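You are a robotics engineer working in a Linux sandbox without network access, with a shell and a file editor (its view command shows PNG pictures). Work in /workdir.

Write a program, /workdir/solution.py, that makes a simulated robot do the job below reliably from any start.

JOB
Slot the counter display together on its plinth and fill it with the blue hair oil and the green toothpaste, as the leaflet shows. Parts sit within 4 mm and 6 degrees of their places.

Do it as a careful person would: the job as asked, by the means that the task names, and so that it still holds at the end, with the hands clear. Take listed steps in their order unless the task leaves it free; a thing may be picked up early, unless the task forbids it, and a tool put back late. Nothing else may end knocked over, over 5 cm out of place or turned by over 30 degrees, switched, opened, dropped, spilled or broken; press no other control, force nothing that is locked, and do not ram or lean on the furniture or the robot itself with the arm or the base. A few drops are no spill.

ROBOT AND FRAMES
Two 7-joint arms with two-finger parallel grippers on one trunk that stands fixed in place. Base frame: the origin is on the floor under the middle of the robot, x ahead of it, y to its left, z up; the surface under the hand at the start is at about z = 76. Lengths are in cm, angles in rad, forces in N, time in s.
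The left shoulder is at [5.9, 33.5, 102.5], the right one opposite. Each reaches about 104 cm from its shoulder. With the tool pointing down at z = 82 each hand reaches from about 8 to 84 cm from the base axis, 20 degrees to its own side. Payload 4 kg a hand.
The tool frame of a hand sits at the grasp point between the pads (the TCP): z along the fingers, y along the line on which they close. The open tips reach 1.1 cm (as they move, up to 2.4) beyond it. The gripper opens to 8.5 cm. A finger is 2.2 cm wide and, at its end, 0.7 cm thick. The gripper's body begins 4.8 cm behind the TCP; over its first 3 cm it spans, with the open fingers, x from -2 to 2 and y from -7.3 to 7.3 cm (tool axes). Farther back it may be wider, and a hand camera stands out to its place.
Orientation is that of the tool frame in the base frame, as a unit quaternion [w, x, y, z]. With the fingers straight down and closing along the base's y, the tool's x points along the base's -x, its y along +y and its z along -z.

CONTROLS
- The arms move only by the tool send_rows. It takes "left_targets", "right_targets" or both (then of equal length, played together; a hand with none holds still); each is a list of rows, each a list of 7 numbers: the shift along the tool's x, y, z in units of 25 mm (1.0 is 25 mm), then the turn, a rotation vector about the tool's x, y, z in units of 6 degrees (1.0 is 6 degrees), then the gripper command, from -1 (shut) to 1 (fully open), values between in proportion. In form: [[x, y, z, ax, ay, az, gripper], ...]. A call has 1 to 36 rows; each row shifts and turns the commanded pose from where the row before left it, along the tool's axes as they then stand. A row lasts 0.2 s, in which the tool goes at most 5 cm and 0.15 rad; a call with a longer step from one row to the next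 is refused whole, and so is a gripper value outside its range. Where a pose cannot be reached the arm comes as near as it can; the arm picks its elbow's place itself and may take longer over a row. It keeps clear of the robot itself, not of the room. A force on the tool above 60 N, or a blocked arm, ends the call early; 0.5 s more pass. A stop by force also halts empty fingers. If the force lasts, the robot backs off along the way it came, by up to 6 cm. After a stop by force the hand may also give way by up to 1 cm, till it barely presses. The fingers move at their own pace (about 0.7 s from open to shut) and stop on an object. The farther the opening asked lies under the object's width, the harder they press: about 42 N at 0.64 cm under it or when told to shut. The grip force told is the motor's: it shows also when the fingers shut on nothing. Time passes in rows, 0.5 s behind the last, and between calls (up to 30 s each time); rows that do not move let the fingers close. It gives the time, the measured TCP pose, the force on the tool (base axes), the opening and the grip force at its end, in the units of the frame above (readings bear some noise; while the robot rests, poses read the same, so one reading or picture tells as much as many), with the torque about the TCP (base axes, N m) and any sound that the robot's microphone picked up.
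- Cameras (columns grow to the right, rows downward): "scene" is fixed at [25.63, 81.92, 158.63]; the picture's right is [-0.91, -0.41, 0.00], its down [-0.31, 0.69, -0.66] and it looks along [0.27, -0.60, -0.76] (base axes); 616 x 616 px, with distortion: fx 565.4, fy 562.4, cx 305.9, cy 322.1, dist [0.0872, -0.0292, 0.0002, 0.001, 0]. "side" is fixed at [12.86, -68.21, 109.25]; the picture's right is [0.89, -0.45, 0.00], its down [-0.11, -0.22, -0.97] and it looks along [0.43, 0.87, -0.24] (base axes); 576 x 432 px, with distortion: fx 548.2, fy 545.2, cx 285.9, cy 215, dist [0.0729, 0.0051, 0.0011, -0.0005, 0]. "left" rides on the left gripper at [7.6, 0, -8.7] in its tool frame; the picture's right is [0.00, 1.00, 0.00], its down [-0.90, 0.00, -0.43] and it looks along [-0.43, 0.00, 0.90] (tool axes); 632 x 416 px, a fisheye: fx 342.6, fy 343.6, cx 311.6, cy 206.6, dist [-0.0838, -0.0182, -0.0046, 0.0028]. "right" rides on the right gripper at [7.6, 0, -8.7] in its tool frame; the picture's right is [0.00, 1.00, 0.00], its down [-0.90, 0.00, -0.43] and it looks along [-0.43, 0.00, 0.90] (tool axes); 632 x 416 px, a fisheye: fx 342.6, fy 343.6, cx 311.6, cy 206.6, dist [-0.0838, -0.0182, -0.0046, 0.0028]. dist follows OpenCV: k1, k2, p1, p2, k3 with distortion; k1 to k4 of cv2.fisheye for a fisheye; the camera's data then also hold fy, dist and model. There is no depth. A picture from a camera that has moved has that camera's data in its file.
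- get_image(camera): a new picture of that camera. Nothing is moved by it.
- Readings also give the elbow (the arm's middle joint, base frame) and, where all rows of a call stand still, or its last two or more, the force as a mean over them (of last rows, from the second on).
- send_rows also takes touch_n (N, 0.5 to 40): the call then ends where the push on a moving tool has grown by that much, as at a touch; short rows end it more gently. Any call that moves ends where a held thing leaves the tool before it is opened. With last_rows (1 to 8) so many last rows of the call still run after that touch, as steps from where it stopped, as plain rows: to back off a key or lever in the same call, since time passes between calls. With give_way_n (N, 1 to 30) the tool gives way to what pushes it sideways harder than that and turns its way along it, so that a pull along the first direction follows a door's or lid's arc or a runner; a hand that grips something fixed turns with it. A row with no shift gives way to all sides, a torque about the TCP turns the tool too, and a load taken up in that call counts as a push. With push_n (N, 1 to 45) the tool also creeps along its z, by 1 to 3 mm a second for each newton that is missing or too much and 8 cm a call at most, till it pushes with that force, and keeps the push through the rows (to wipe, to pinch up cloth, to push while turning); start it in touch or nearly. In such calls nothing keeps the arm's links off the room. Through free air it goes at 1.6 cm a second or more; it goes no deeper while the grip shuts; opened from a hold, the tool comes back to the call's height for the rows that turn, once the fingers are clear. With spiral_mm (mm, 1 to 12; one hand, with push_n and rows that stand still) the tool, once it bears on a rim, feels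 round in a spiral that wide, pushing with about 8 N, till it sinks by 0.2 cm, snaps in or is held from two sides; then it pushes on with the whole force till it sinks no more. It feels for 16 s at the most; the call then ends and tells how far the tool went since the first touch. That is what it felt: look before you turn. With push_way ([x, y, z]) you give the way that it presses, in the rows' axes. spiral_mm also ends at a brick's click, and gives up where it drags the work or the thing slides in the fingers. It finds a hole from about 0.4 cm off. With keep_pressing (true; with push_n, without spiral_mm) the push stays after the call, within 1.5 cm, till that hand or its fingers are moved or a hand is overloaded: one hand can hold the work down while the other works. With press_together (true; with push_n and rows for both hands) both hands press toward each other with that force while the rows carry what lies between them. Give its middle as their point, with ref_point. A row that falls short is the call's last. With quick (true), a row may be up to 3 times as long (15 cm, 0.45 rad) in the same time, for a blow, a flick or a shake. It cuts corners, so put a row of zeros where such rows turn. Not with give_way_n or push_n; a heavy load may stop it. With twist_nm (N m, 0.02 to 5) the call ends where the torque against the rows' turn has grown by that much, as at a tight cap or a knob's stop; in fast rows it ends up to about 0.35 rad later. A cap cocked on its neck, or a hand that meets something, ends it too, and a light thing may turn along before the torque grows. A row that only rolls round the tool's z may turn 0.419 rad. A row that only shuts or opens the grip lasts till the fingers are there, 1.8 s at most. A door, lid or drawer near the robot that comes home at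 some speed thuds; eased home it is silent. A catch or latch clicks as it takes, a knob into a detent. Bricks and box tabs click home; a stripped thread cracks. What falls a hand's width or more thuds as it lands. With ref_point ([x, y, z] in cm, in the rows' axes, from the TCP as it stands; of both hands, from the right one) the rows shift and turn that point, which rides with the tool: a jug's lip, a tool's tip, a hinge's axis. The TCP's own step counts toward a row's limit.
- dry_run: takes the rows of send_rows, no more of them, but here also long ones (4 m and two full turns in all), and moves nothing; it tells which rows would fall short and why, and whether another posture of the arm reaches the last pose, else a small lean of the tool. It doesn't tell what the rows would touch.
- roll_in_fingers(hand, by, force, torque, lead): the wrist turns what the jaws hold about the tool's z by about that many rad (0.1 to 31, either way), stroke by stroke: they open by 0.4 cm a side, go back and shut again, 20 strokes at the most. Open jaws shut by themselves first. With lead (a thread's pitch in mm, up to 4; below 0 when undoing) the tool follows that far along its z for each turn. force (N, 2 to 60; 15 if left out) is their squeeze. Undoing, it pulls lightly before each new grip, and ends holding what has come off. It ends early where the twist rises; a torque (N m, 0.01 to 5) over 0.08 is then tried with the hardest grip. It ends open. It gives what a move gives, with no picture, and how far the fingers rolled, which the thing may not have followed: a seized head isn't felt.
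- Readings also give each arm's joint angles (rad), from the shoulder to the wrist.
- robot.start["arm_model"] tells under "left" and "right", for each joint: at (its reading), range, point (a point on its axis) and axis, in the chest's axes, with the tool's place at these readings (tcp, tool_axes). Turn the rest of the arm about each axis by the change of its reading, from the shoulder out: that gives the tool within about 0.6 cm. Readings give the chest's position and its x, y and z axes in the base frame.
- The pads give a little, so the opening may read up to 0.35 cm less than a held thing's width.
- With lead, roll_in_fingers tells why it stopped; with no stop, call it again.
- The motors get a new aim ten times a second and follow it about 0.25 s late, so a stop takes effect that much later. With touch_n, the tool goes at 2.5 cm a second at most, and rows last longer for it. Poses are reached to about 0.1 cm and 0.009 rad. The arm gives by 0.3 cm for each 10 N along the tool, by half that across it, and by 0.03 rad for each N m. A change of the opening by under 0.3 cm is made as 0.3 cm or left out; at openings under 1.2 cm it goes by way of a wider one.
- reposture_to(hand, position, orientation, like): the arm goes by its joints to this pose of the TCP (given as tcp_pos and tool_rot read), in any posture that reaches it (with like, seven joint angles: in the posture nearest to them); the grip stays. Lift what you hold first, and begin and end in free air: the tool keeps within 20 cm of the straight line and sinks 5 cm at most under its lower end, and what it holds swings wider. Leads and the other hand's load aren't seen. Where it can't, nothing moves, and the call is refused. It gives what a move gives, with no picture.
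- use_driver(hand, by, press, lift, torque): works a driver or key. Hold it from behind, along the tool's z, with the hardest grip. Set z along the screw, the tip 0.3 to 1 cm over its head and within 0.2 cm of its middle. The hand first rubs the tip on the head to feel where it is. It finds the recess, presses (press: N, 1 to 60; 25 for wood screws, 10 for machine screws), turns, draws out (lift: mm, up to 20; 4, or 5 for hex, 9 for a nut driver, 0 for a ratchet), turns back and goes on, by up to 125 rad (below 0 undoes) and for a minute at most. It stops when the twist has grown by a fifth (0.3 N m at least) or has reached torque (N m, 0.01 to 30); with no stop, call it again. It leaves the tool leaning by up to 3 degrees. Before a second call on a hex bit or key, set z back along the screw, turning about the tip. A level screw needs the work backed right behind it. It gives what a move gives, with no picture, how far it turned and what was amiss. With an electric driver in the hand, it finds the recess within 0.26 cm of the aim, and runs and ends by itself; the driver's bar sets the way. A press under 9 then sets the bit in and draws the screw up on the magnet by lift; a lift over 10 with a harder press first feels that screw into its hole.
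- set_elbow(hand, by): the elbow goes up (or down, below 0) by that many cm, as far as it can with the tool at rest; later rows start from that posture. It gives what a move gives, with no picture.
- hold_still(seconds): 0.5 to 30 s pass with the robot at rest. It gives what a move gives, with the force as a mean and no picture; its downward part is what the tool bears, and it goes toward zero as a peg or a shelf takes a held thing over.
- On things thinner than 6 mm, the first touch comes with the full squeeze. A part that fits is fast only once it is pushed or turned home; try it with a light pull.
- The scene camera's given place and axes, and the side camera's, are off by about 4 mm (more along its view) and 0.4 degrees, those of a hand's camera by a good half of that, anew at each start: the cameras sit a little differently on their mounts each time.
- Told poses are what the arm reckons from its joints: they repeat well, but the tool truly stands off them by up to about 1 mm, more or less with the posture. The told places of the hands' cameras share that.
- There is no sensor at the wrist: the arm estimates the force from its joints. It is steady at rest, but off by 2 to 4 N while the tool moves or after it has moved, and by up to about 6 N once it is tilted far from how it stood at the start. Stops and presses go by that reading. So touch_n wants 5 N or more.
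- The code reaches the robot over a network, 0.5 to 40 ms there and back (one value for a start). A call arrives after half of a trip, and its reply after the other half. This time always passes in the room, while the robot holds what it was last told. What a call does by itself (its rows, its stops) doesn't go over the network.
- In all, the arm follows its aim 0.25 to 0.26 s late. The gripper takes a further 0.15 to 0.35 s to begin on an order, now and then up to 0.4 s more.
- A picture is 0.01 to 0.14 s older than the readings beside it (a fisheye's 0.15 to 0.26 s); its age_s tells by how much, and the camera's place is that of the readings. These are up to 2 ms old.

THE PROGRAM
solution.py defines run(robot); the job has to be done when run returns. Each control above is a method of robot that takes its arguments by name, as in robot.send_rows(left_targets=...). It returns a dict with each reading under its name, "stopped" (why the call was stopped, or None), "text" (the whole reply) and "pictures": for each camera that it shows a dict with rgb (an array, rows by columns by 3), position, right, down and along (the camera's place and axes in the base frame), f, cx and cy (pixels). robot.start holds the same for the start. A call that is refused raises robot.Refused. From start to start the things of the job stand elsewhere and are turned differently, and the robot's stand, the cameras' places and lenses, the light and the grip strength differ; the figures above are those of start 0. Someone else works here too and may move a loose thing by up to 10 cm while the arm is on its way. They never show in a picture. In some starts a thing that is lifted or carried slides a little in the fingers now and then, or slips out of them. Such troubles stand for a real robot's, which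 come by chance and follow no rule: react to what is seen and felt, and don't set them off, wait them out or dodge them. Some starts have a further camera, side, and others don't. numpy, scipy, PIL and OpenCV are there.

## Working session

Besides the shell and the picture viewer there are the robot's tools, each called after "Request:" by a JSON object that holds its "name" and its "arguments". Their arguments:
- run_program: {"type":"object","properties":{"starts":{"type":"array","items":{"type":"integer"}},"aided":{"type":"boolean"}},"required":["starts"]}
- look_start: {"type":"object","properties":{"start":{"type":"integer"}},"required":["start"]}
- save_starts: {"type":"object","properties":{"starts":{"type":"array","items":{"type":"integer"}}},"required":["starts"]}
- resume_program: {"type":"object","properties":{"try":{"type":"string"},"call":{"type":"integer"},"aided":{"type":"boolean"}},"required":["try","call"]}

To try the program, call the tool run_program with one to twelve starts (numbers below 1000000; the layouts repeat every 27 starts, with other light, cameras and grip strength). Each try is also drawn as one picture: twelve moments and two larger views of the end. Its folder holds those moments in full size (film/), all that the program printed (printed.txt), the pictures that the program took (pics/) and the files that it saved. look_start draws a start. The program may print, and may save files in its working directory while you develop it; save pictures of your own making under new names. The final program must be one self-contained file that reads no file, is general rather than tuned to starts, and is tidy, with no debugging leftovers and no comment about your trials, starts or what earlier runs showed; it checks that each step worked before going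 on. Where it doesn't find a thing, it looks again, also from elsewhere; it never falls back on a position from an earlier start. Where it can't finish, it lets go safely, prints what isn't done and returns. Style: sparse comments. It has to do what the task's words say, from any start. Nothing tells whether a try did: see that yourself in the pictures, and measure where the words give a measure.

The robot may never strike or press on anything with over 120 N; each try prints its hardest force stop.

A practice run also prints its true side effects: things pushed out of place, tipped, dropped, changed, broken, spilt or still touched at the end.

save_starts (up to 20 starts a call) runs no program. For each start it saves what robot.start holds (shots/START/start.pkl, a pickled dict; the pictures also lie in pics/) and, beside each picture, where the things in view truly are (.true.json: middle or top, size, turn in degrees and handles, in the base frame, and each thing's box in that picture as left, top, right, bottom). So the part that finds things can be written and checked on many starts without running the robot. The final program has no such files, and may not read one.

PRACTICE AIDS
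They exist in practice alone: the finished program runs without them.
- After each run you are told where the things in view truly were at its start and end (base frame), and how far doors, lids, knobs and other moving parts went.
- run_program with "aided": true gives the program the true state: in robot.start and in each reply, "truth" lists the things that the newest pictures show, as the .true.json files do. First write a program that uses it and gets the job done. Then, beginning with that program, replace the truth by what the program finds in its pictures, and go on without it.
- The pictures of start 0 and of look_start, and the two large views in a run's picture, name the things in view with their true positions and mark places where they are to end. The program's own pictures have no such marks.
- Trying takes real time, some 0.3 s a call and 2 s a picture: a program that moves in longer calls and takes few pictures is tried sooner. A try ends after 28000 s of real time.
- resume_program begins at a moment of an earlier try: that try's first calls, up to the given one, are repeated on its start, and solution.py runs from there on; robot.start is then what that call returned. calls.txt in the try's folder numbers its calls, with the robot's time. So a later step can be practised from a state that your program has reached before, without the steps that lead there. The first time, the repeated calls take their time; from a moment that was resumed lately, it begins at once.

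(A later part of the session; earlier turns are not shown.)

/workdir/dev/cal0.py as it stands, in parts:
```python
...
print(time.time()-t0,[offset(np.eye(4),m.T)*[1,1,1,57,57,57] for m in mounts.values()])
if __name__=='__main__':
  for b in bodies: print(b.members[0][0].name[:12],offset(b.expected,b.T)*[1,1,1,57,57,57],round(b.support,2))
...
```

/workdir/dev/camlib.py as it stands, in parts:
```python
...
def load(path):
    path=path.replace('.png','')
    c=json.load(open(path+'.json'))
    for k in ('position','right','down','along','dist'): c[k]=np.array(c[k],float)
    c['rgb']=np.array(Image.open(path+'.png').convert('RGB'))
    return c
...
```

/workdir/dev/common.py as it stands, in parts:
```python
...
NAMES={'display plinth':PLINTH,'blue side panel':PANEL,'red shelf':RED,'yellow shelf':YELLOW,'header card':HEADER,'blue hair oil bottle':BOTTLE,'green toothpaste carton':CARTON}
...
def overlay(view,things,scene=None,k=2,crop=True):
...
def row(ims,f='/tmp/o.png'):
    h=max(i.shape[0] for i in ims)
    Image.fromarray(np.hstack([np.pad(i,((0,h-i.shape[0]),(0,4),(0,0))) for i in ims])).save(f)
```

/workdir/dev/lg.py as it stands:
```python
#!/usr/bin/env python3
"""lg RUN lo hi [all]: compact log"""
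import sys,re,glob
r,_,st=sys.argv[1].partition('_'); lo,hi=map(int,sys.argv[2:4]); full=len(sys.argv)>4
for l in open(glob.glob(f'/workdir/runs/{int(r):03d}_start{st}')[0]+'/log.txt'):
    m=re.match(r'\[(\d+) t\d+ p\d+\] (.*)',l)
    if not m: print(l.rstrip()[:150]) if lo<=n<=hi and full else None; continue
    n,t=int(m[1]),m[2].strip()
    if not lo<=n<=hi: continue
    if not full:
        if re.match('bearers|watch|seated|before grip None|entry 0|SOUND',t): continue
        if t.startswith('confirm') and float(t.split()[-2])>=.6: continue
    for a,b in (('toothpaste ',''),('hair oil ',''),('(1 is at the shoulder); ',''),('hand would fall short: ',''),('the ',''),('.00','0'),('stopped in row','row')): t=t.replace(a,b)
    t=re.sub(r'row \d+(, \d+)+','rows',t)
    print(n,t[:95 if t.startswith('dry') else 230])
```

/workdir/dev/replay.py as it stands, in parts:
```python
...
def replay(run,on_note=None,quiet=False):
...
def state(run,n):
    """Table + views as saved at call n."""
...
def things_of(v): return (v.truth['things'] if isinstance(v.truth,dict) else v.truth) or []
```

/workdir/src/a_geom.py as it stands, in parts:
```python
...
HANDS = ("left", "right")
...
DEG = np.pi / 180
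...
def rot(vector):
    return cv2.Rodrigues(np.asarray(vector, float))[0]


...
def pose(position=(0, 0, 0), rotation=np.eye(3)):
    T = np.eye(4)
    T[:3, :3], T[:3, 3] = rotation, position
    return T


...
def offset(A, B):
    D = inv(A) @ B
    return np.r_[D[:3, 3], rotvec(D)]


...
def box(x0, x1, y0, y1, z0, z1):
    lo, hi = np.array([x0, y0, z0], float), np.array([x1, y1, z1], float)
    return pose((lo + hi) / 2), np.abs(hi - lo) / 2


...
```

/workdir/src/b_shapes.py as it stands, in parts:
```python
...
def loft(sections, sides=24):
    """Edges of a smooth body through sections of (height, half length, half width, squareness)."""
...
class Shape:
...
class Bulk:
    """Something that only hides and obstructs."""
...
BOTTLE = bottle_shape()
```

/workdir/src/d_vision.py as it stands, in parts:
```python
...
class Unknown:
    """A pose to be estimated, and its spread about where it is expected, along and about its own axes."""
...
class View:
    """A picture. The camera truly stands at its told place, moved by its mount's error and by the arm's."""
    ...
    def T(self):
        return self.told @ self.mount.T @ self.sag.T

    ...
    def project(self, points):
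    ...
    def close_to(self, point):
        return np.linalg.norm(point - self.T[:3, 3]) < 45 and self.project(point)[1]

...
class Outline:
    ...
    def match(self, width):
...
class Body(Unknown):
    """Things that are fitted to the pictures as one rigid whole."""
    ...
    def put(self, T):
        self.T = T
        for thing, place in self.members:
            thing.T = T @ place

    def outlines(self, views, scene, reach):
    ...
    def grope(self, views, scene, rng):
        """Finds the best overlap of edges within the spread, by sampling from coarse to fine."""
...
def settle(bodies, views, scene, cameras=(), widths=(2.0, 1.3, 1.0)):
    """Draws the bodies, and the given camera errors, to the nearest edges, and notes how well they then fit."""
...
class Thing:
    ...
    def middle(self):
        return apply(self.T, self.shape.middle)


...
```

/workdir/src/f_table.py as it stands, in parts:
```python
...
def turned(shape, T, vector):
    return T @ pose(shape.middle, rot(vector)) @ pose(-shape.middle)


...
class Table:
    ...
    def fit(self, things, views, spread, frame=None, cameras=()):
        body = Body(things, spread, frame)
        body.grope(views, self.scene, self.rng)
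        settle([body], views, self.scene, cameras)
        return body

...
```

```bash
cd /workdir && python3 - <<'E'
s=open('dev/lg.py').read()
s=s.replace("('.00','0'),","('.00 ',' '),").replace("    t=re.sub(r'row","    t=re.sub(r'(?<=[ <\\[|])-? ','0 ',t)\n    t=re.sub(r'row")
s=s.replace("('.00 ',' '),","").replace("    t=re.sub(r'(?<=[ <\\[|])-? ','0 ',t)\n","    t=re.sub(r'(?<=\\d)\\.0+\\b','',re.sub(r'(?<!\\d)-?\\.00','0',t))\n    if t.startswith('loose'): t=re.sub(r'\\[([. 0-9]{25,})\\]',lambda m:'top'+str(sorted(m[1].split())[::-1][:3]).replace(\"'\",''),t)\n")
open('dev/lg.py','w').write(s)
E
dev/lg.py 11_7 335 1430 | grep -vE "^[0-9]+ (spot|entry|dry|load <|confirm)" | cut -c1-190 | awk '!(/down touch/ && ++d>8)' | head -120
```

```text
338 gripped 1.89 9.40 [-.90 -3.10 1.30] | T 67.4 -14.5 82.1 y-89 t0 d[-.01 .05 .03] 0.7
345 FORCED DROP carton 2 25
345 travel right [47.26 16.81 100.70] dropped
346 TROUBLE carton slipped out of fingers
364 loose [67.50 -14.50 84.50] [.50 .48] [.43 .41 .33 .84 .55 .52] | T 67.4 -14.5 82.1 y-88 t0 d[.09 -.03 0] 0.4
381 plan carton right 1 .58 [0 0 9.60] [-.14 0 -.99] 108.85 True
392 gripped 1.89 8.80 [-1.20 -1.50 -.20] | T 67.4 -14.5 82.1 y-88 t0 d[.01 -.09 -.04] 0.1
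404 down touch@27 .35 [-1 -2.40 2.30] | T 47.3 16.9 83.7 y31 t0 d[.10 .12 .26] 0.1
412 load wide <.17 .01 .16|0.1 -0.1 -0.1> .71 73.23 [.72 .77 .58] | T 47.2 16.9 83.7 y31 t0 d[.05 .01 .08] 0.2
417 PLACED carton 1 | T 47.2 16.9 83.7 y31 t0 d[.12 .08 -.04] 0.1
421 plan carton right 2 .21 [0 0 9.60] [0 0 -1] 101.04 True
432 gripped 1.89 9.60 [.60 -1.50 0] | T 67.5 -19.3 82.1 y-88 t0 d[.05 .01 .04] -0.4
445 down None .14 [-2.30 -2.90 6.20] | T 44 14.9 83.7 y31 t0 d[.15 .06 .04] -0.1
451 PLACED carton 2 | T 44 14.9 83.7 y31 t0 d[.13 .05 -.09] -0.1
454 plan bottle left -2 .33 [0 0 9.60] [.14 0 -.99] 299.82 True
465 gripped 1.48 22.90 [-2 -1.80 .50] | T 60.9 -0.3 81.9 y-88 t1 d[.05 .09 .13] -0.2
472 FORCED DROP bottle 15 23
472 travel left [54.54 27.31 95.80] dropped
473 TROUBLE bottle slipped out of fingers
491 loose [52.50 38 77] [.49] top[.55, .51, .51] | T 53.9 38.7 76.9 y121 t90 d[.10 .18 .09] 2.7 myt92
495 loose [52.50 38 77] [.49] top[.61, .52, .51] | T 53.9 38.7 76.9 y121 t90 d[.10 .10 .03] 0.5 myt90
498 plan bottle right -1 4.86 [0 0 9.60] [0 .64 -.77] 216.72 True
499 travel right [48.73 35.60 83.94] no clear way
510 gripped 1.48 33.50 [-1.80 -1.20 .80] | T 53.9 38.7 76.9 y121 t90 d[.22 .16 0] 0.4 myt90
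510 way out [0 0 0]
527 down None .17 [0 -1.50 2.80] | T 51.1 25.1 83.5 y31 t0 d[0 -.03 .04] 0.2
535 PLACED bottle -1 | T 51.1 25 83.4 y31 t0 d[.06 -.02 -.03] 0.3
538 plan bottle left -2 .38 [0 0 9.60] [0 .14 -.99] 39.12 True
550 gripped 1.48 22 [-1.10 -1 -.40] | T 61 -5 81.9 y-88 t1 d[-.07 -.01 .17] -0.2
564 down None .20 [-1.70 -1.50 5.90] | T 54.3 27 83.5 y31 t1 d[-.01 -.02 .17] 0.3
570 PLACED bottle -2 | T 54.3 27 83.4 y31 t0 d[-.05 -.04 .09] 0.3
571 plan bottle left 0 .70 [0 0 9.60] [0 .28 -.96] 45.09 True
582 gripped 1.48 21.90 [-1.80 -1.50 -.30] | T 61.2 -9.8 81.9 y-88 t1 d[-.13 0 .19] -0.1
596 down None .20 [-2.70 -1.10 6.70] | T 47.7 23.1 83.4 y31 t0 d[.04 -.11 .26] 0.4
602 PLACED bottle 0 | T 47.7 23.1 83.4 y31 t0 d[-.01 -.04 .08] 0.6
605 plan bottle right 1 .36 [0 0 9.60] [.14 0 -.99] 111.05 True
616 gripped 1.48 22.10 [-2 -.10 -1.60] | T 61.4 -14.7 81.9 y-88 t0 d[-.06 .16 .16] -0.5
623 FORCED DROP bottle 3 28
623 travel right [44.40 20.93 101.46] dropped
624 TROUBLE bottle slipped out of fingers
641 loose [53 -13 78] [.54 .52] top[.72, .69, .69] | T 54.9 -13.4 78.7 y-97 t113 d[.07 .02 .03] 6.4 myt112
656 plan bottle left None .13 [0 0 5.20] [0 -1 0] 232.68 True
667 gripped 2.85 33.10 [-.30 .10 2] | T 54.9 -13.4 78.7 y-97 t113 d[0 -.07 .05] 6.9 myt112
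667 way out [0 0 0]
716 TROUBLE hands cannot pass bottle on
738 loose [49.50 -2 77.50] [.44] top[.73, .70, .68] | T 51.3 -2.1 76.9 y-99 t90 d[.11 .23 .24] -5 myt92
747 plan bottle right 1 .36 [0 0 9.60] [.14 0 -.99] 106.92 True
758 gripped 1.48 33.80 [-1.20 -.90 1.70] | T 61.6 -19.5 81.9 y-88 t0 d[-.06 .14 .16] -0.5
765 FORCED DROP bottle 23 29
765 travel right [44.50 21.11 99.50] dropped
766 TROUBLE bottle slipped out of fingers
783 loose [40.50 28.50 78.50] [.48 .46 .45] top[.63, .62, .62] | T 41.2 26.6 79.7 y29 t126 d[.11 .12 .20] 8 myt127
787 loose [40.50 28 78] [.43 .40 .40] top[.58, .58, .57] | T 41.2 26.6 79.7 y29 t126 d[.08 .07 .14] 14.8 myt127
791 loose [40.50 28 78.50] [.44 .41 .41] top[.57, .57, .56] | T 41.2 26.6 79.7 y29 t126 d[.07 .10 .15] 15.5 myt127
793 plan bottle right None .15 [0 0 5.20] [0 -.97 .26] 123.38 False
793 plan bottle right None .33 [0 0 3.40] [0 -.97 .26] 122.47 False
794 plan bottle right None .08 [0 0 5.20] [0 -.87 .50] 114.41 True
805 gripped 2.81 32.90 [-1.30 .10 .10] | T 41.3 26.7 79.7 y29 t127 d[.18 -.28 .09] 15.4 myt127
805 way out [0 0 0]
809 meet left [0 0 9.60] [0 0 -1] True [49.91 -2.95 93.46] [-.09 .87 -.49] [-.09 -.87 -.49]
818 load wide <.29 .03 .03|-1.2 0 -1.4> .55 178.61 [.46 .51 .52] | T 49.9 -1.7 93.2 y14 t60 d[.06 -.01 -.07] -14.5 myt60
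824 gripped 1.59 23.50 [-3.30 .50 -.80] | T 49.9 -1.7 93.2 y15 t60 d[.04 0 -.05] -15.5 myt60
842 down touch@8 3.48 [-2.30 -1.10 .10] | T 44.7 21.1 86.9 y59 t1 d[-.19 .08 .06] -27.5
850 load wide <-.14 -.02 .10|0.3 -0.3 -0.3> .61 85.40 [.49 .48 .47] | T 44.7 21.1 87.7 y59 t0 d[-.19 .19 -.05] -27.2
852 down touch@8 3.38 [-1.90 -1.90 .10] | T 44.7 20.9 86.9 y58 t1 d[-.18 .24 -.07] -26.6
858 load wide <.22 .02 -.19|0.3 -0.6 0.4> .55 85.58 [.50 .54 .45] | T 44.8 20.7 87.8 y58 t1 d[-.09 .10 .14] -27
863 down touch@7 3.60 [-2.10 -.20 .40] | T 44.8 20.8 86.9 y58 t1 d[-.16 .11 .14] -27
869 load wide <-.09 -.01 .09|-0.2 -0.2 -0.4> .61 84.73 [.49 .53 .46] | T 44.6 21.1 87.6 y59 t1 d[-.17 .20 .06] -27.3
872 down touch@7 3.53 [-1.80 -1.30 -.20] | T 44.7 21 86.9 y58 t2 d[-.13 .20 .06] -26.6
878 load wide <0 .01 -.01|0.1 -0.9 -0.8> .60 84.45 [.49 .51 .46] | T 44.5 20.8 87.7 y58 t2 d[-.15 .23 .01] -26
880 down touch@7 3.55 [-2.70 -1.60 -.10] | T 44.7 20.8 86.9 y58 t2 d[-.24 .21 .06] -26.4
886 load wide <.13 0 -.12|-0.1 1.3 -0.5> .51 85.47 [.47 .57 .40] | T 44.8 20.9 87.7 y58 t2 d[-.06 -.02 .17] -26.4
888 down touch@6 3.66 [-2.30 -1.40 -1.10] | T 44.8 21.1 86.9 y57 t1 d[-.12 .07 .18] -25.9
894 load wide <-.16 -.03 .17|0.1 -1.2 -1.6> .58 84.55 [.49 .54 .44] | T 44.6 20.8 87.6 y58 t1 d[-.24 .21 -.05] -24.9
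896 down touch@7 3.51 [-1.70 -1.30 -1] | T 44.7 20.6 86.9 y56 t2 d[-.17 .25 .01] -24.6
902 load wide <.09 .09 -.10|0.8 3.1 -0.9> .53 100.94 [.48 .49 .48] | T 44.7 21 87.7 y56 t3 d[.01 -.07 .08] -23.7
910 load wide <-.06 -.05 .04|-0.8 -3 -0.3> .66 84.16 [.49 .50 .48] | T 44.4 21.2 87.6 y55 t2 d[-.19 .21 .07] -23.2
927 load wide <.05 -.02 -.02|-0.4 -0.6 0.4> .59 88.17 [.45 .44 .45] | T 44.6 20.9 95.4 y55 t1 d[-.15 .12 .12] -24.1
927 TROUBLE lost sight of bottle in fingers
930 travel left [61.56 -19.30 92.71] no clear way
930 travel left [61.57 -19.46 92.71] no clear way
952 loose [59 10 81.50] [.23 .23 .22] top[.57, .54, .52] | T 59.2 9.7 81.2 y55 t0 d[-.01 .10 .07] 3.1
956 loose [59 10 82] [.31 .29 .28] top[.59, .55, .54] | T 59.2 9.7 81.2 y55 t0 d[-.04 .13 .13] 7.2
963 loose [59 10 82] [.35 .32 .30] top[.59, .54, .53] | T 59.2 9.7 81.2 y55 t0 d[.01 .05 .08] -1.9
973 loose [54 27.50 84.50] [.25 .25] top[.65, .64, .63] | T 54.3 27 83.4 y31 t0 d[.04 -.17 -3.26] 3.5
974 plan bottle left -2 .10 [0 0 9.60] [0 0 -1] 77.17 True
986 gripped 1.48 21.40 [-1.80 -2.30 -.40] | T 59.1 9.8 81.3 y55 t0 d[.04 .01 -.02] -2.3
986 way out [0 0 0]
1002 load wide <-.20 -.01 -1.52|0 2.2 0.3> .71 87.60 [.68 .68 .66] | T 54.3 27 94 y31 t1 d[.04 .05 -.03] -0
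1015 load wide <-.07 .05 -.73|-0.3 3.2 0.2> .34 123.77 [.34 .25 .42] | T 54.1 26.8 99.3 y32 t0 d[0 .19 -3.12] -0.6
1015 TROUBLE lost sight of bottle in fingers
1018 travel left [61.49 -19.22 91.29] no clear way
1018 travel left [61.63 -19.54 91.29] no clear way
1040 loose [54.50 -9.50 82] [.35 .33 .33] top[.72, .70, .68] | T 54.2 -9.9 81.2 y31 t0 d[.09 .03 .05] 1.3
1051 plan bottle left -2 .23 [0 0 9.60] [0 0 -1] 163.80 True
1062 gripped 1.48 21.60 [-1.90 -1.60 1.30] | T 54.2 -9.9 81.3 y31 t0 d[-.02 -.04 -.05] 1.5
1062 way out [0 0 0]
1066 travel left [54.39 27.01 99.23] fell short
1068 travel left [54.39 27.01 101.23] fell short
1070 travel left [54.39 27.01 97.23] fell short
1070 travel left [54.39 27.01 95.73] no clear way
1070 TROUBLE left hand did not get to display
1070 travel left [61.56 -19.38 92.69] no clear way
1070 travel left [61.57 -19.38 92.69] no clear way
1072 travel left [50.14 -10.27 92.05] fell short
1094 loose [57 5.50 81.50] [.26 .26 .26] top[.33, .31, .30] | T 56.7 5.2 81.2 y31 t0 d[-.08 .35 .95] 34.1
1098 loose [57 5.50 81.50] [.30 .30 .30] top[.58, .57, .54] | T 56.7 5.2 81.2 y31 t0 d[.07 .07 .06] -4
1105 loose [57 5.50 81.50] [.36 .33 .33] top[.62, .62, .50] | T 56.7 5.2 81.2 y31 t0 d[.09 .06 .04] -6.2
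1108 plan bottle left -2 .04 [0 0 9.60] [0 0 -1] 144.14 True
1119 gripped 1.52 33.60 [-1.50 -2.20 .10] | T 56.7 5.2 81.3 y31 t0 d[-.07 .06 -.07] -6.1
1119 way out [0 0 0]
1135 load wide <.09 .02 -.80|0 -1 -1> .73 80 [.70 .72 .63] | T 54.4 26.9 94 y31 t1 d[-.04 -.06 .10] 1.2
1136 STOPPED send_rows row 6 (left hand): force on tool passed its limit at 69 N (readings are from after stop); commanded pose is now measured one
1143 load wide <-.04 0 .05|0 -0.6 -0.8> .67 82.17 [.65 .58 .65] | T 54.5 26.9 94 y30 t1 d[-.01 -.01 0] 2
1144 STOPPED send_rows row 6 (left hand): force on tool passed its limit at 74 N (readings are from after stop); commanded pose is now measured one
1151 load wide <.06 .04 -.09|0.1 -1.3 -0.7> .71 80.93 [.69 .70 .65] | T 54.6 26.8 94 y30 t1 d[-.03 -.08 .11] 1.9
1152 STOPPED send_rows row 6 (left hand): force on tool passed its limit at 72 N (readings are from after stop); commanded pose is now measured one
1159 load wide <-.07 -.03 .11|0.1 0.2 0.4> .70 80.39 [.66 .54 .68] | T 54.4 27 94 y29 t0 d[-.13 .03 0] 1.8
1160 STOPPED send_rows row 6 (left hand): force on tool passed its limit at 74 N (readings are from after stop); commanded pose is now measured one
1167 load wide <0 0 -.01|-0 -0.9 0.1> .71 78.81 [.64 .52 .66] | T 54.4 26.8 94 y29 t1 d[-.11 -.03 .01] 1.6
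```

```bash
cd /workdir && cat > /tmp/t.py <<'E'
exec(open('/workdir/dev/replay.py').read())
ims=[]
for run,n in (('11_6',813),('11_16',475),('11_16',627)):
    s=state(run,n); tb=s['tb']; b=[t for t in tb.placed if t.shape is BOTTLE][-1]; v=s['view'](n)
    body=tb.fit([b],[v],[.2,.2,.06,.01,.015,.024]); print(body.support)
    ims.append(overlay(v,[b],tb.scene,k=5))
s=state('11_7',641); tb=s['tb']
ims+=[overlay(v,[s['thing']],tb.scene,k=4) for v in s['views'][2:]]
row(ims)
E
python3 /tmp/t.py
```

```text
0.5441632117315192
0.5421482782294816
0.5349308820058422
```

View /tmp/o.png

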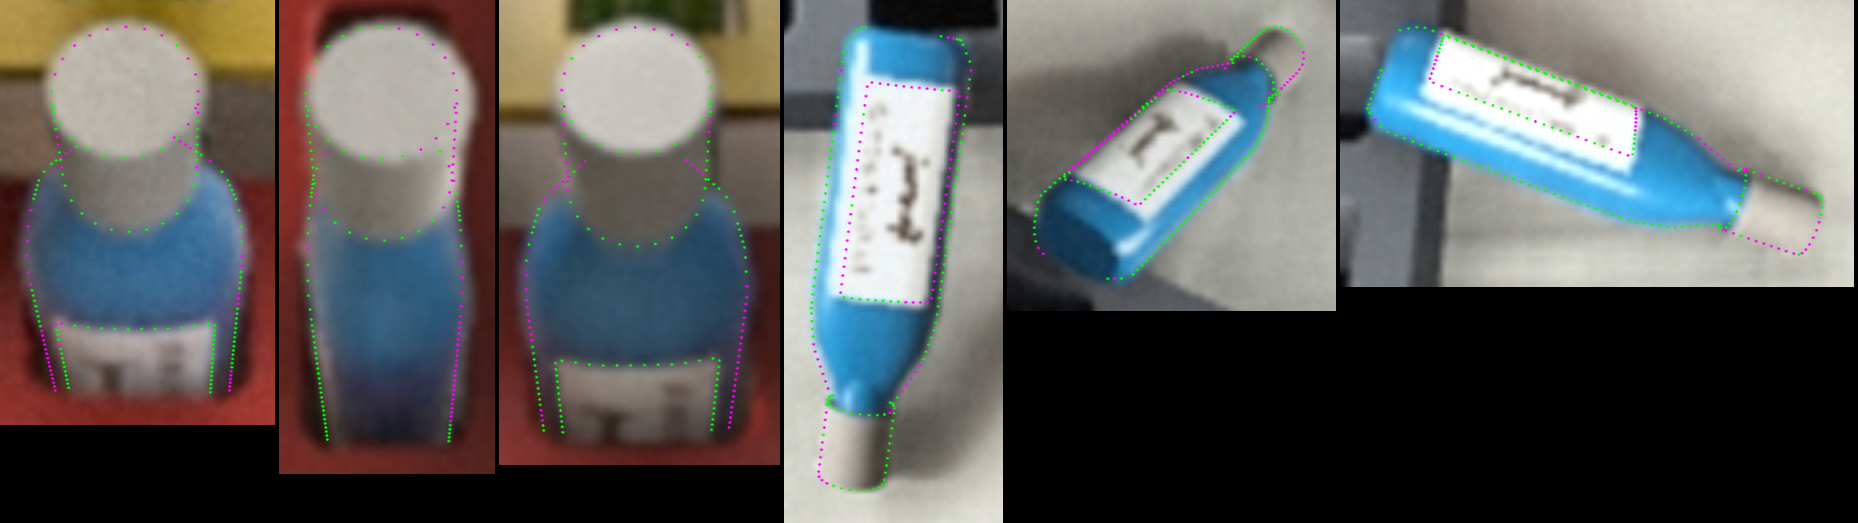

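```bash
cd /workdir && cat > /tmp/t.py <<'E'
exec(open('/workdir/dev/replay.py').read())
ims=[]
s=state('11_7',641); print([p for p in s['pics'] if 498<p[0]<512 or 655<p[0]<668 or 795<p[0]<820])
for n in (504,661,815,816):
    v=s['view'](n); t=[t for t in things_of(v) if 'bottle' in t['name'] and t['tilt']>20][0]; print(t)
    uv=v.project(np.array(t['centre']))[0].astype(int)
    im=np.pad(v.data['rgb'],((200,200),(200,200),(0,0)))[uv[1]+60:uv[1]+340,uv[0]+130:uv[0]+270]
    ims.append(cv2.resize(im,None,fx=3,fy=3,interpolation=cv2.INTER_CUBIC))
row(ims)
E
python3 /tmp/t.py
```

```text
[(504, 'right'), (661, 'left'), (799, 'right'), (815, 'left'), (816, 'right'), (817, 'scene'), (818, 'side')]
{'name': 'blue hair oil bottle', 'centre': [53.9, 38.7, 76.9], 'size': [2.7, 1.9, 10.5], 'yaw': 121.0, 'tilt': 90, 'foot_top_z': [76.0, 77.9]}
{'name': 'blue hair oil bottle', 'centre': [54.9, -13.4, 78.7], 'size': [2.7, 1.9, 10.5], 'yaw': -97.0, 'tilt': 113, 'foot_top_z': [75.7, 81.7]}
{'name': 'blue hair oil bottle', 'centre': [51.3, -2.1, 76.9], 'size': [2.7, 1.9, 10.5], 'yaw': -99.0, 'tilt': 90, 'foot_top_z': [76.0, 77.9]}
{'name': 'blue hair oil bottle', 'centre': [51.3, -2.1, 76.9], 'size': [2.7, 1.9, 10.5], 'yaw': -99.0, 'tilt': 90, 'foot_top_z': [76.0, 77.9]}
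```

View /tmp/o.png

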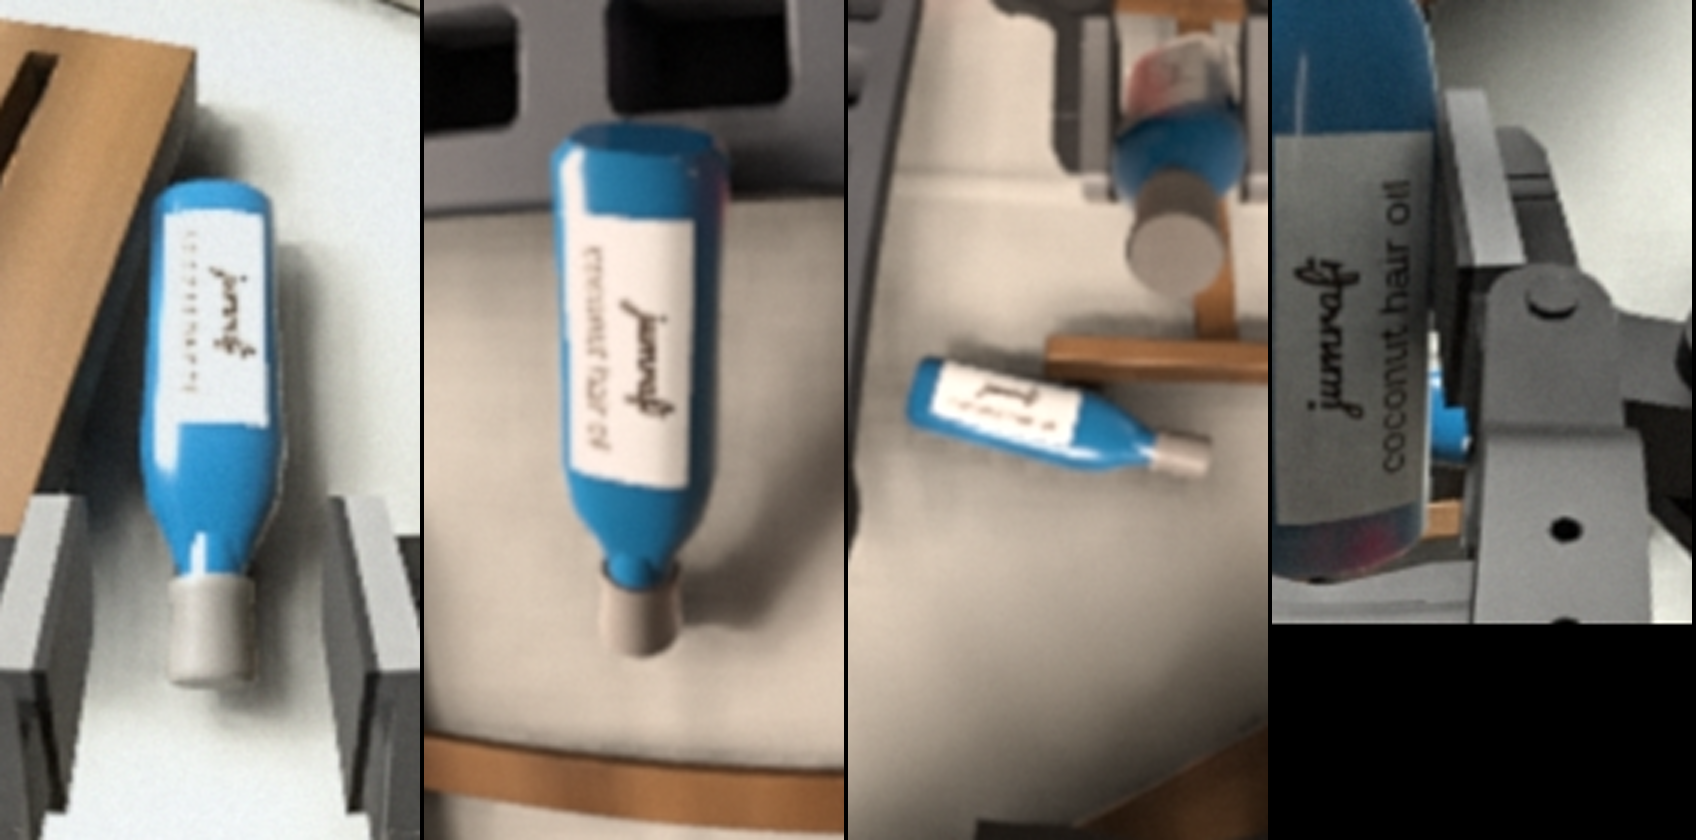

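```bash
cd /workdir && cat > dev/botdata.py <<'E'
exec(open('/workdir/dev/replay.py').read())
rng=np.random.default_rng(0); S={'lie':[],'tray':[],'hand':[],'disp':[]}
for run,n0 in (('10_3',364),('10_0',185),('10_5',485),('11_6',215),('11_7',346),('11_16',428)):
    s=state(run,n0); stands=[k.stand for k in s['tb'].kits]; cand={k:[] for k in S}
    for n,cam in s['pics']:
        if cam not in HANDS or n<380: continue
        v=s['view'](n); ts=things_of(v)
        sc=[(t,Thing(t['name'],NAMES[t['name']],pose(t['centre'],rot(Z*t['yaw']*DEG)@rot(X*np.pi/2*(t['tilt']>45)))@pose(-NAMES[t['name']].middle))) for t in ts if t['tilt']<3 or (t['tilt']==90 and t['centre'][2]<77)]
        for t,k in sc:
            if k.shape is not BOTTLE or not v.close_to(k.middle): continue
            d=np.linalg.norm(k.middle-v.T[:3,3]); z=k.middle[2]
            cat='lie' if t['tilt']==90 else 'tray' if z<82.2 else 'disp' if z<84 else 'hand'
            if d>(33 if cat in('lie','hand') else 21): continue
            others=[o for _,o in sc if o is not k]+stands; best=None; T0=k.T
            for fl in ([0,np.pi] if cat=='lie' else [0]):
                k.T=turned(BOTTLE,T0,fl*X); Tt=k.T
                body=Body([k],[.15,.15,.1,.01,.01,.015],k.T@pose(BOTTLE.middle)); body.grope([v],others,rng); settle([body],[v],others)
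                if not best or body.backing.mean()>best[0]: best=(body.backing.mean(),Tt,k.T,body.shown)
            k.T=best[1]
            if best[3]>40 and best[0]>.4: cand[cat].append(dict(run=run,n=n,pic=v.data,cam=cam,mount=v.mount.T,now={a:b for a,b in v.now.items() if a!='pictures'},true=best[1],T=best[2],others=[b for o in others for b in o.boxes()],d=d))
    for c in S:
        l=sorted(cand[c],key=lambda x:x['d']+rng.random()*12)[:12 if c=='lie' else 4]; S[c]+=l
print({c:len(l) for c,l in S.items()}); pickle.dump(S,open('/tmp/bot.pkl','wb'))
E
time python3 dev/botdata.py
cat > dev/botfit.py <<'E'
exec(open('/workdir/dev/replay.py').read())
S=pickle.load(open('/tmp/bot.pkl','rb'))
for l in S.values():
    for x in l: x['v']=View(x['cam'],x['pic'],Unknown(x['mount'],np.ones(6)),x['now']); x['sc']=[Thing('o',Bulk(*x['others']),np.eye(4))]
def shape(p):
    g=lambda *k:[p[a] for a in k]
    edges=loft([(0,p['fx'],p['fy'],p['e']),(p['fz'],p['rx'],p['ry'],p['e']),(p['z1'],p['rx'],p['ry'],p['e']),(7.3,p['sx'],p['sy'],p['e2']),(p['zn'],p['rn'],p['rn'],2),(p['zc'],p['rn'],p['rn'],2)])
    edges=[e for e in edges if e[0][2]<p['zc']-.01]
    edges+=loft([(p['zc'],p['rc'],p['rc'],2),(p['zt'],p['rc'],p['rc'],2)])
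    label=[(x,p['ly']*(1-abs(x/p['rx'])**p['le'])**(1/p['le']),z) for z,s in ((p['l0'],p['lx']),(p['l1'],-p['lx'])) for x in np.linspace(-s,s,5)]
    for s in (-1,1):
        c=np.array(label)*[1,s,1]; edges+=[(a,b,s*Y,s*Y,True) for a,b in zip(c,np.roll(c,1,0))]
    boxes=[box(-1.25,1.25,-.4,.4,.6,6.4),box(-.9,.9,-.8,.8,.5,6.6),box(-.33,.33,-.33,.33,0,10.5)]+[(pose((0,0,9.62),rot(a*Z)),np.array([.5,.5,.88])) for a in (0,np.pi/4)]
    return Shape('blue',edges,boxes,step=.2)
def ev(sh,show=False,upd=False):
    out={}
    for c,l in S.items():
        r=[]
        for x in l:
            k=Thing('b',sh,x['true']); b=Body([k],[.12,.12,.08,.008,.008,.01],k.T@pose(BOTTLE.middle)); b.put(x['T']@pose(BOTTLE.middle))
            if upd: b.grope([x['v']],x['sc'],np.random.default_rng(0))
            settle([b],[x['v']],x['sc'],widths=(1.3,) if not upd else (2,1.3,1))
            (_,ln),=b.outlines([x['v']],x['sc'],6); ln.match(1.5)
            r.append([(ln.weight*ln.trust*np.exp(-.5*(ln.miss/.8)**2)).sum()/ln.weight.sum(),b.support,b.backing.mean(),*offset(b.expected,b.T)[:3]])
            if upd: x['T']=k.T
        out[c]=np.mean(r,0)
        if show: print(c,out[c],'min',np.min(r,0)[:3])
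    return np.mean([o[0] for o in out.values()])
p=dict(fx=1.1,fy=.75,fz=.4,rx=1.33,ry=.93,e=3.5,z1=6.4,sx=1.12,sy=.82,e2=2.8,zn=8.3,rn=.52,zc=8.75,zt=10.5,rc=.76,ly=.93,le=4,lx=1,l0=1.05,l1=5.75)
if __name__=='__main__':
    print(ev(BOTTLE,True)); best=ev(shape(p),True,True)
    for sweep,st in enumerate((.06,.04,.025)):
        best=ev(shape(p))
        for k in p:
            for sg in (1,-1):
                moved_=False
                while True:
                    q=dict(p); q[k]+=sg*st*(8 if k in('e','e2','le') else 3 if k in('z1','zn','fz') else 1); e=ev(shape(q))
                    if e>best+3e-4: best,p,moved_=e,q,True
                    else: break
                if moved_: break
        print(best,{k:round(v,2) for k,v in p.items()},flush=True); ev(shape(p),True,True)
E
timeout 540 python3 dev/botfit.py
```

```text
Traceback (most recent call last):
  File "/workdir/dev/botdata.py", line 8, in <module>
    sc=[(t,Thing(t['name'],NAMES[t['name']],pose(t['centre'],rot(Z*t['yaw']*DEG)@rot(X*np.pi/2*(t['tilt']>45)))@pose(-NAMES[t['name']].middle))) for t in ts if t['tilt']<3 or (t['tilt']==90 and t['centre'][2]<77)]
                                                                                                                                                                ~^^^^^^^^
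KeyError: 'tilt'

real	0m25.401s
user	0m33.512s
sys	0m0.707s
Traceback (most recent call last):
  File "/workdir/dev/botfit.py", line 2, in <module>
    S=pickle.load(open('/tmp/bot.pkl','rb'))
                  ~~~~^^^^^^^^^^^^^^^^^^^^^
FileNotFoundError: [Errno 2] No such file or directory: '/tmp/bot.pkl'
```

```bash
cd /workdir && sed -i "s/^def things_of(v): .*/def things_of(v): return [t for t in (v.truth['things'] if isinstance(v.truth,dict) else v.truth) or [] if t['name'] in NAMES]/" dev/replay.py && time python3 dev/botdata.py && timeout 480 python3 dev/botfit.py
```

```text
{'lie': 15, 'tray': 18, 'hand': 20, 'disp': 20}
lie [ 0.599  0.617  0.679  0.006  0.036 -0.025] min [0.488 0.431 0.564]
tray [ 0.668  0.7    0.743 -0.041 -0.025  0.088] min [0.574 0.549 0.626]
hand [ 0.739  0.771  0.805 -0.011 -0.007  0.095] min [0.523 0.597 0.631]
disp [ 0.636  0.667  0.724 -0.005 -0.04   0.067] min [0.374 0.37  0.426]
0.6605688667057579
lie [ 0.614  0.659  0.69  -0.001  0.018 -0.019] min [0.498 0.535 0.541]
tray [ 0.656  0.727  0.721 -0.04  -0.026  0.075] min [0.573 0.626 0.603]
hand [ 0.641  0.681  0.677 -0.01  -0.001  0.068] min [0.458 0.51  0.528]
disp [ 0.604  0.651  0.676 -0.012 -0.037  0.066] min [0.453 0.51  0.529]
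0.6996758801257017 {'fx': 1.04, 'fy': 0.75, 'fz': 0.58, 'rx': 1.33, 'ry': 0.93, 'e': 3.5, 'z1': 6.4, 'sx': 1.06, 'sy': 0.82, 'e2': 2.8, 'zn': 8.66, 'rn': 0.4, 'zc': 8.57, 'zt': 10.56, 'rc': 0.76, 'ly': 0.93, 'le': 3.52, 'lx': 1, 'l0': 0.87, 'l1': 5.75}
lie [ 0.657  0.675  0.755 -0.006  0.002 -0.03 ] min [0.555 0.531 0.641]
tray [ 0.729  0.765  0.813 -0.036 -0.018  0.053] min [0.64  0.645 0.686]
hand [ 0.722  0.753  0.79  -0.011  0.013  0.045] min [0.468 0.53  0.542]
disp [ 0.687  0.716  0.784 -0.009 -0.03   0.045] min [0.507 0.534 0.588]
0.7099676157707415 {'fx': 1.12, 'fy': 0.75, 'fz': 0.58, 'rx': 1.33, 'ry': 0.93, 'e': 3.5, 'z1': 6.52, 'sx': 1.06, 'sy': 0.82, 'e2': 2.8, 'zn': 8.78, 'rn': 0.4, 'zc': 8.61, 'zt': 10.56, 'rc': 0.76, 'ly': 0.93, 'le': 3.2, 'lx': 1, 'l0': 0.87, 'l1': 5.75}
lie [ 0.659  0.68   0.759 -0.004  0.002 -0.037] min [0.557 0.539 0.647]
tray [ 0.737  0.776  0.821 -0.04  -0.021  0.057] min [0.653 0.679 0.709]
hand [ 0.736  0.766  0.801 -0.009  0.005  0.046] min [0.507 0.575 0.579]
disp [ 0.698  0.729  0.796 -0.002 -0.039  0.05 ] min [0.526 0.543 0.596]
0.716562955520507 {'fx': 1.12, 'fy': 0.75, 'fz': 0.58, 'rx': 1.33, 'ry': 0.93, 'e': 3.3, 'z1': 6.52, 'sx': 1.06, 'sy': 0.82, 'e2': 2.8, 'zn': 8.78, 'rn': 0.43, 'zc': 8.61, 'zt': 10.56, 'rc': 0.79, 'ly': 0.93, 'le': 3.2, 'lx': 1.02, 'l0': 0.89, 'l1': 5.75}
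lie [ 0.674  0.686  0.772 -0.005  0.003 -0.043] min [0.571 0.537 0.649]
tray [ 0.753  0.801  0.841 -0.03  -0.015  0.021] min [0.635 0.653 0.733]
hand [ 0.724  0.761  0.798 -0.01   0.019  0.018] min [0.475 0.537 0.553]
disp [ 0.709  0.744  0.817 -0.013 -0.027  0.017] min [0.558 0.552 0.623]
real	0m23.458s
user	0m31.906s
sys	0m0.575s
```

```bash
cd /workdir && cat > /tmp/t.py <<'E'
__name__='x'
exec(open('/workdir/dev/botfit.py').read())
p={'fx': 1.12, 'fy': 0.75, 'fz': 0.58, 'rx': 1.33, 'ry': 0.93, 'e': 3.3, 'z1': 6.52, 'sx': 1.06, 'sy': 0.82, 'e2': 2.8, 'zn': 8.78, 'rn': 0.43, 'zc': 8.61, 'zt': 10.56, 'rc': 0.79, 'ly': 0.93, 'le': 3.2, 'lx': 1.02, 'l0': 0.89, 'l1': 5.75}
sh=shape(p); ev(sh,False,True); ims=[]
for c,l in S.items():
    r=[]
    for x in l:
        k=Thing('b',sh,x['T']); b=Body([k],[1e-4]*6); settle([b],[x['v']],x['sc'],widths=(1,)); r.append((b.support,k,x))
    for sup,k,x in sorted(r,key=lambda a:a[0])[:4:2]:
        im=overlay(x['v'],[k],x['sc'],k=4); ims.append(im if im.shape[0]>im.shape[1] else np.rot90(im)); print(c,x['run'],x['n'],sup)
row(ims)
E
python3 /tmp/t.py
```

```text
lie 11_7 1344 0.5361545817852227
lie 11_7 1113 0.5805051184324397
tray 11_7 661 0.658433850226109
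tray 11_6 719 0.777222996669976
hand 11_7 1014 0.48977321104388816
hand 11_6 802 0.6134833630940629
disp 11_6 809 0.5462052201411005
disp 10_0 466 0.6117427132945229
```

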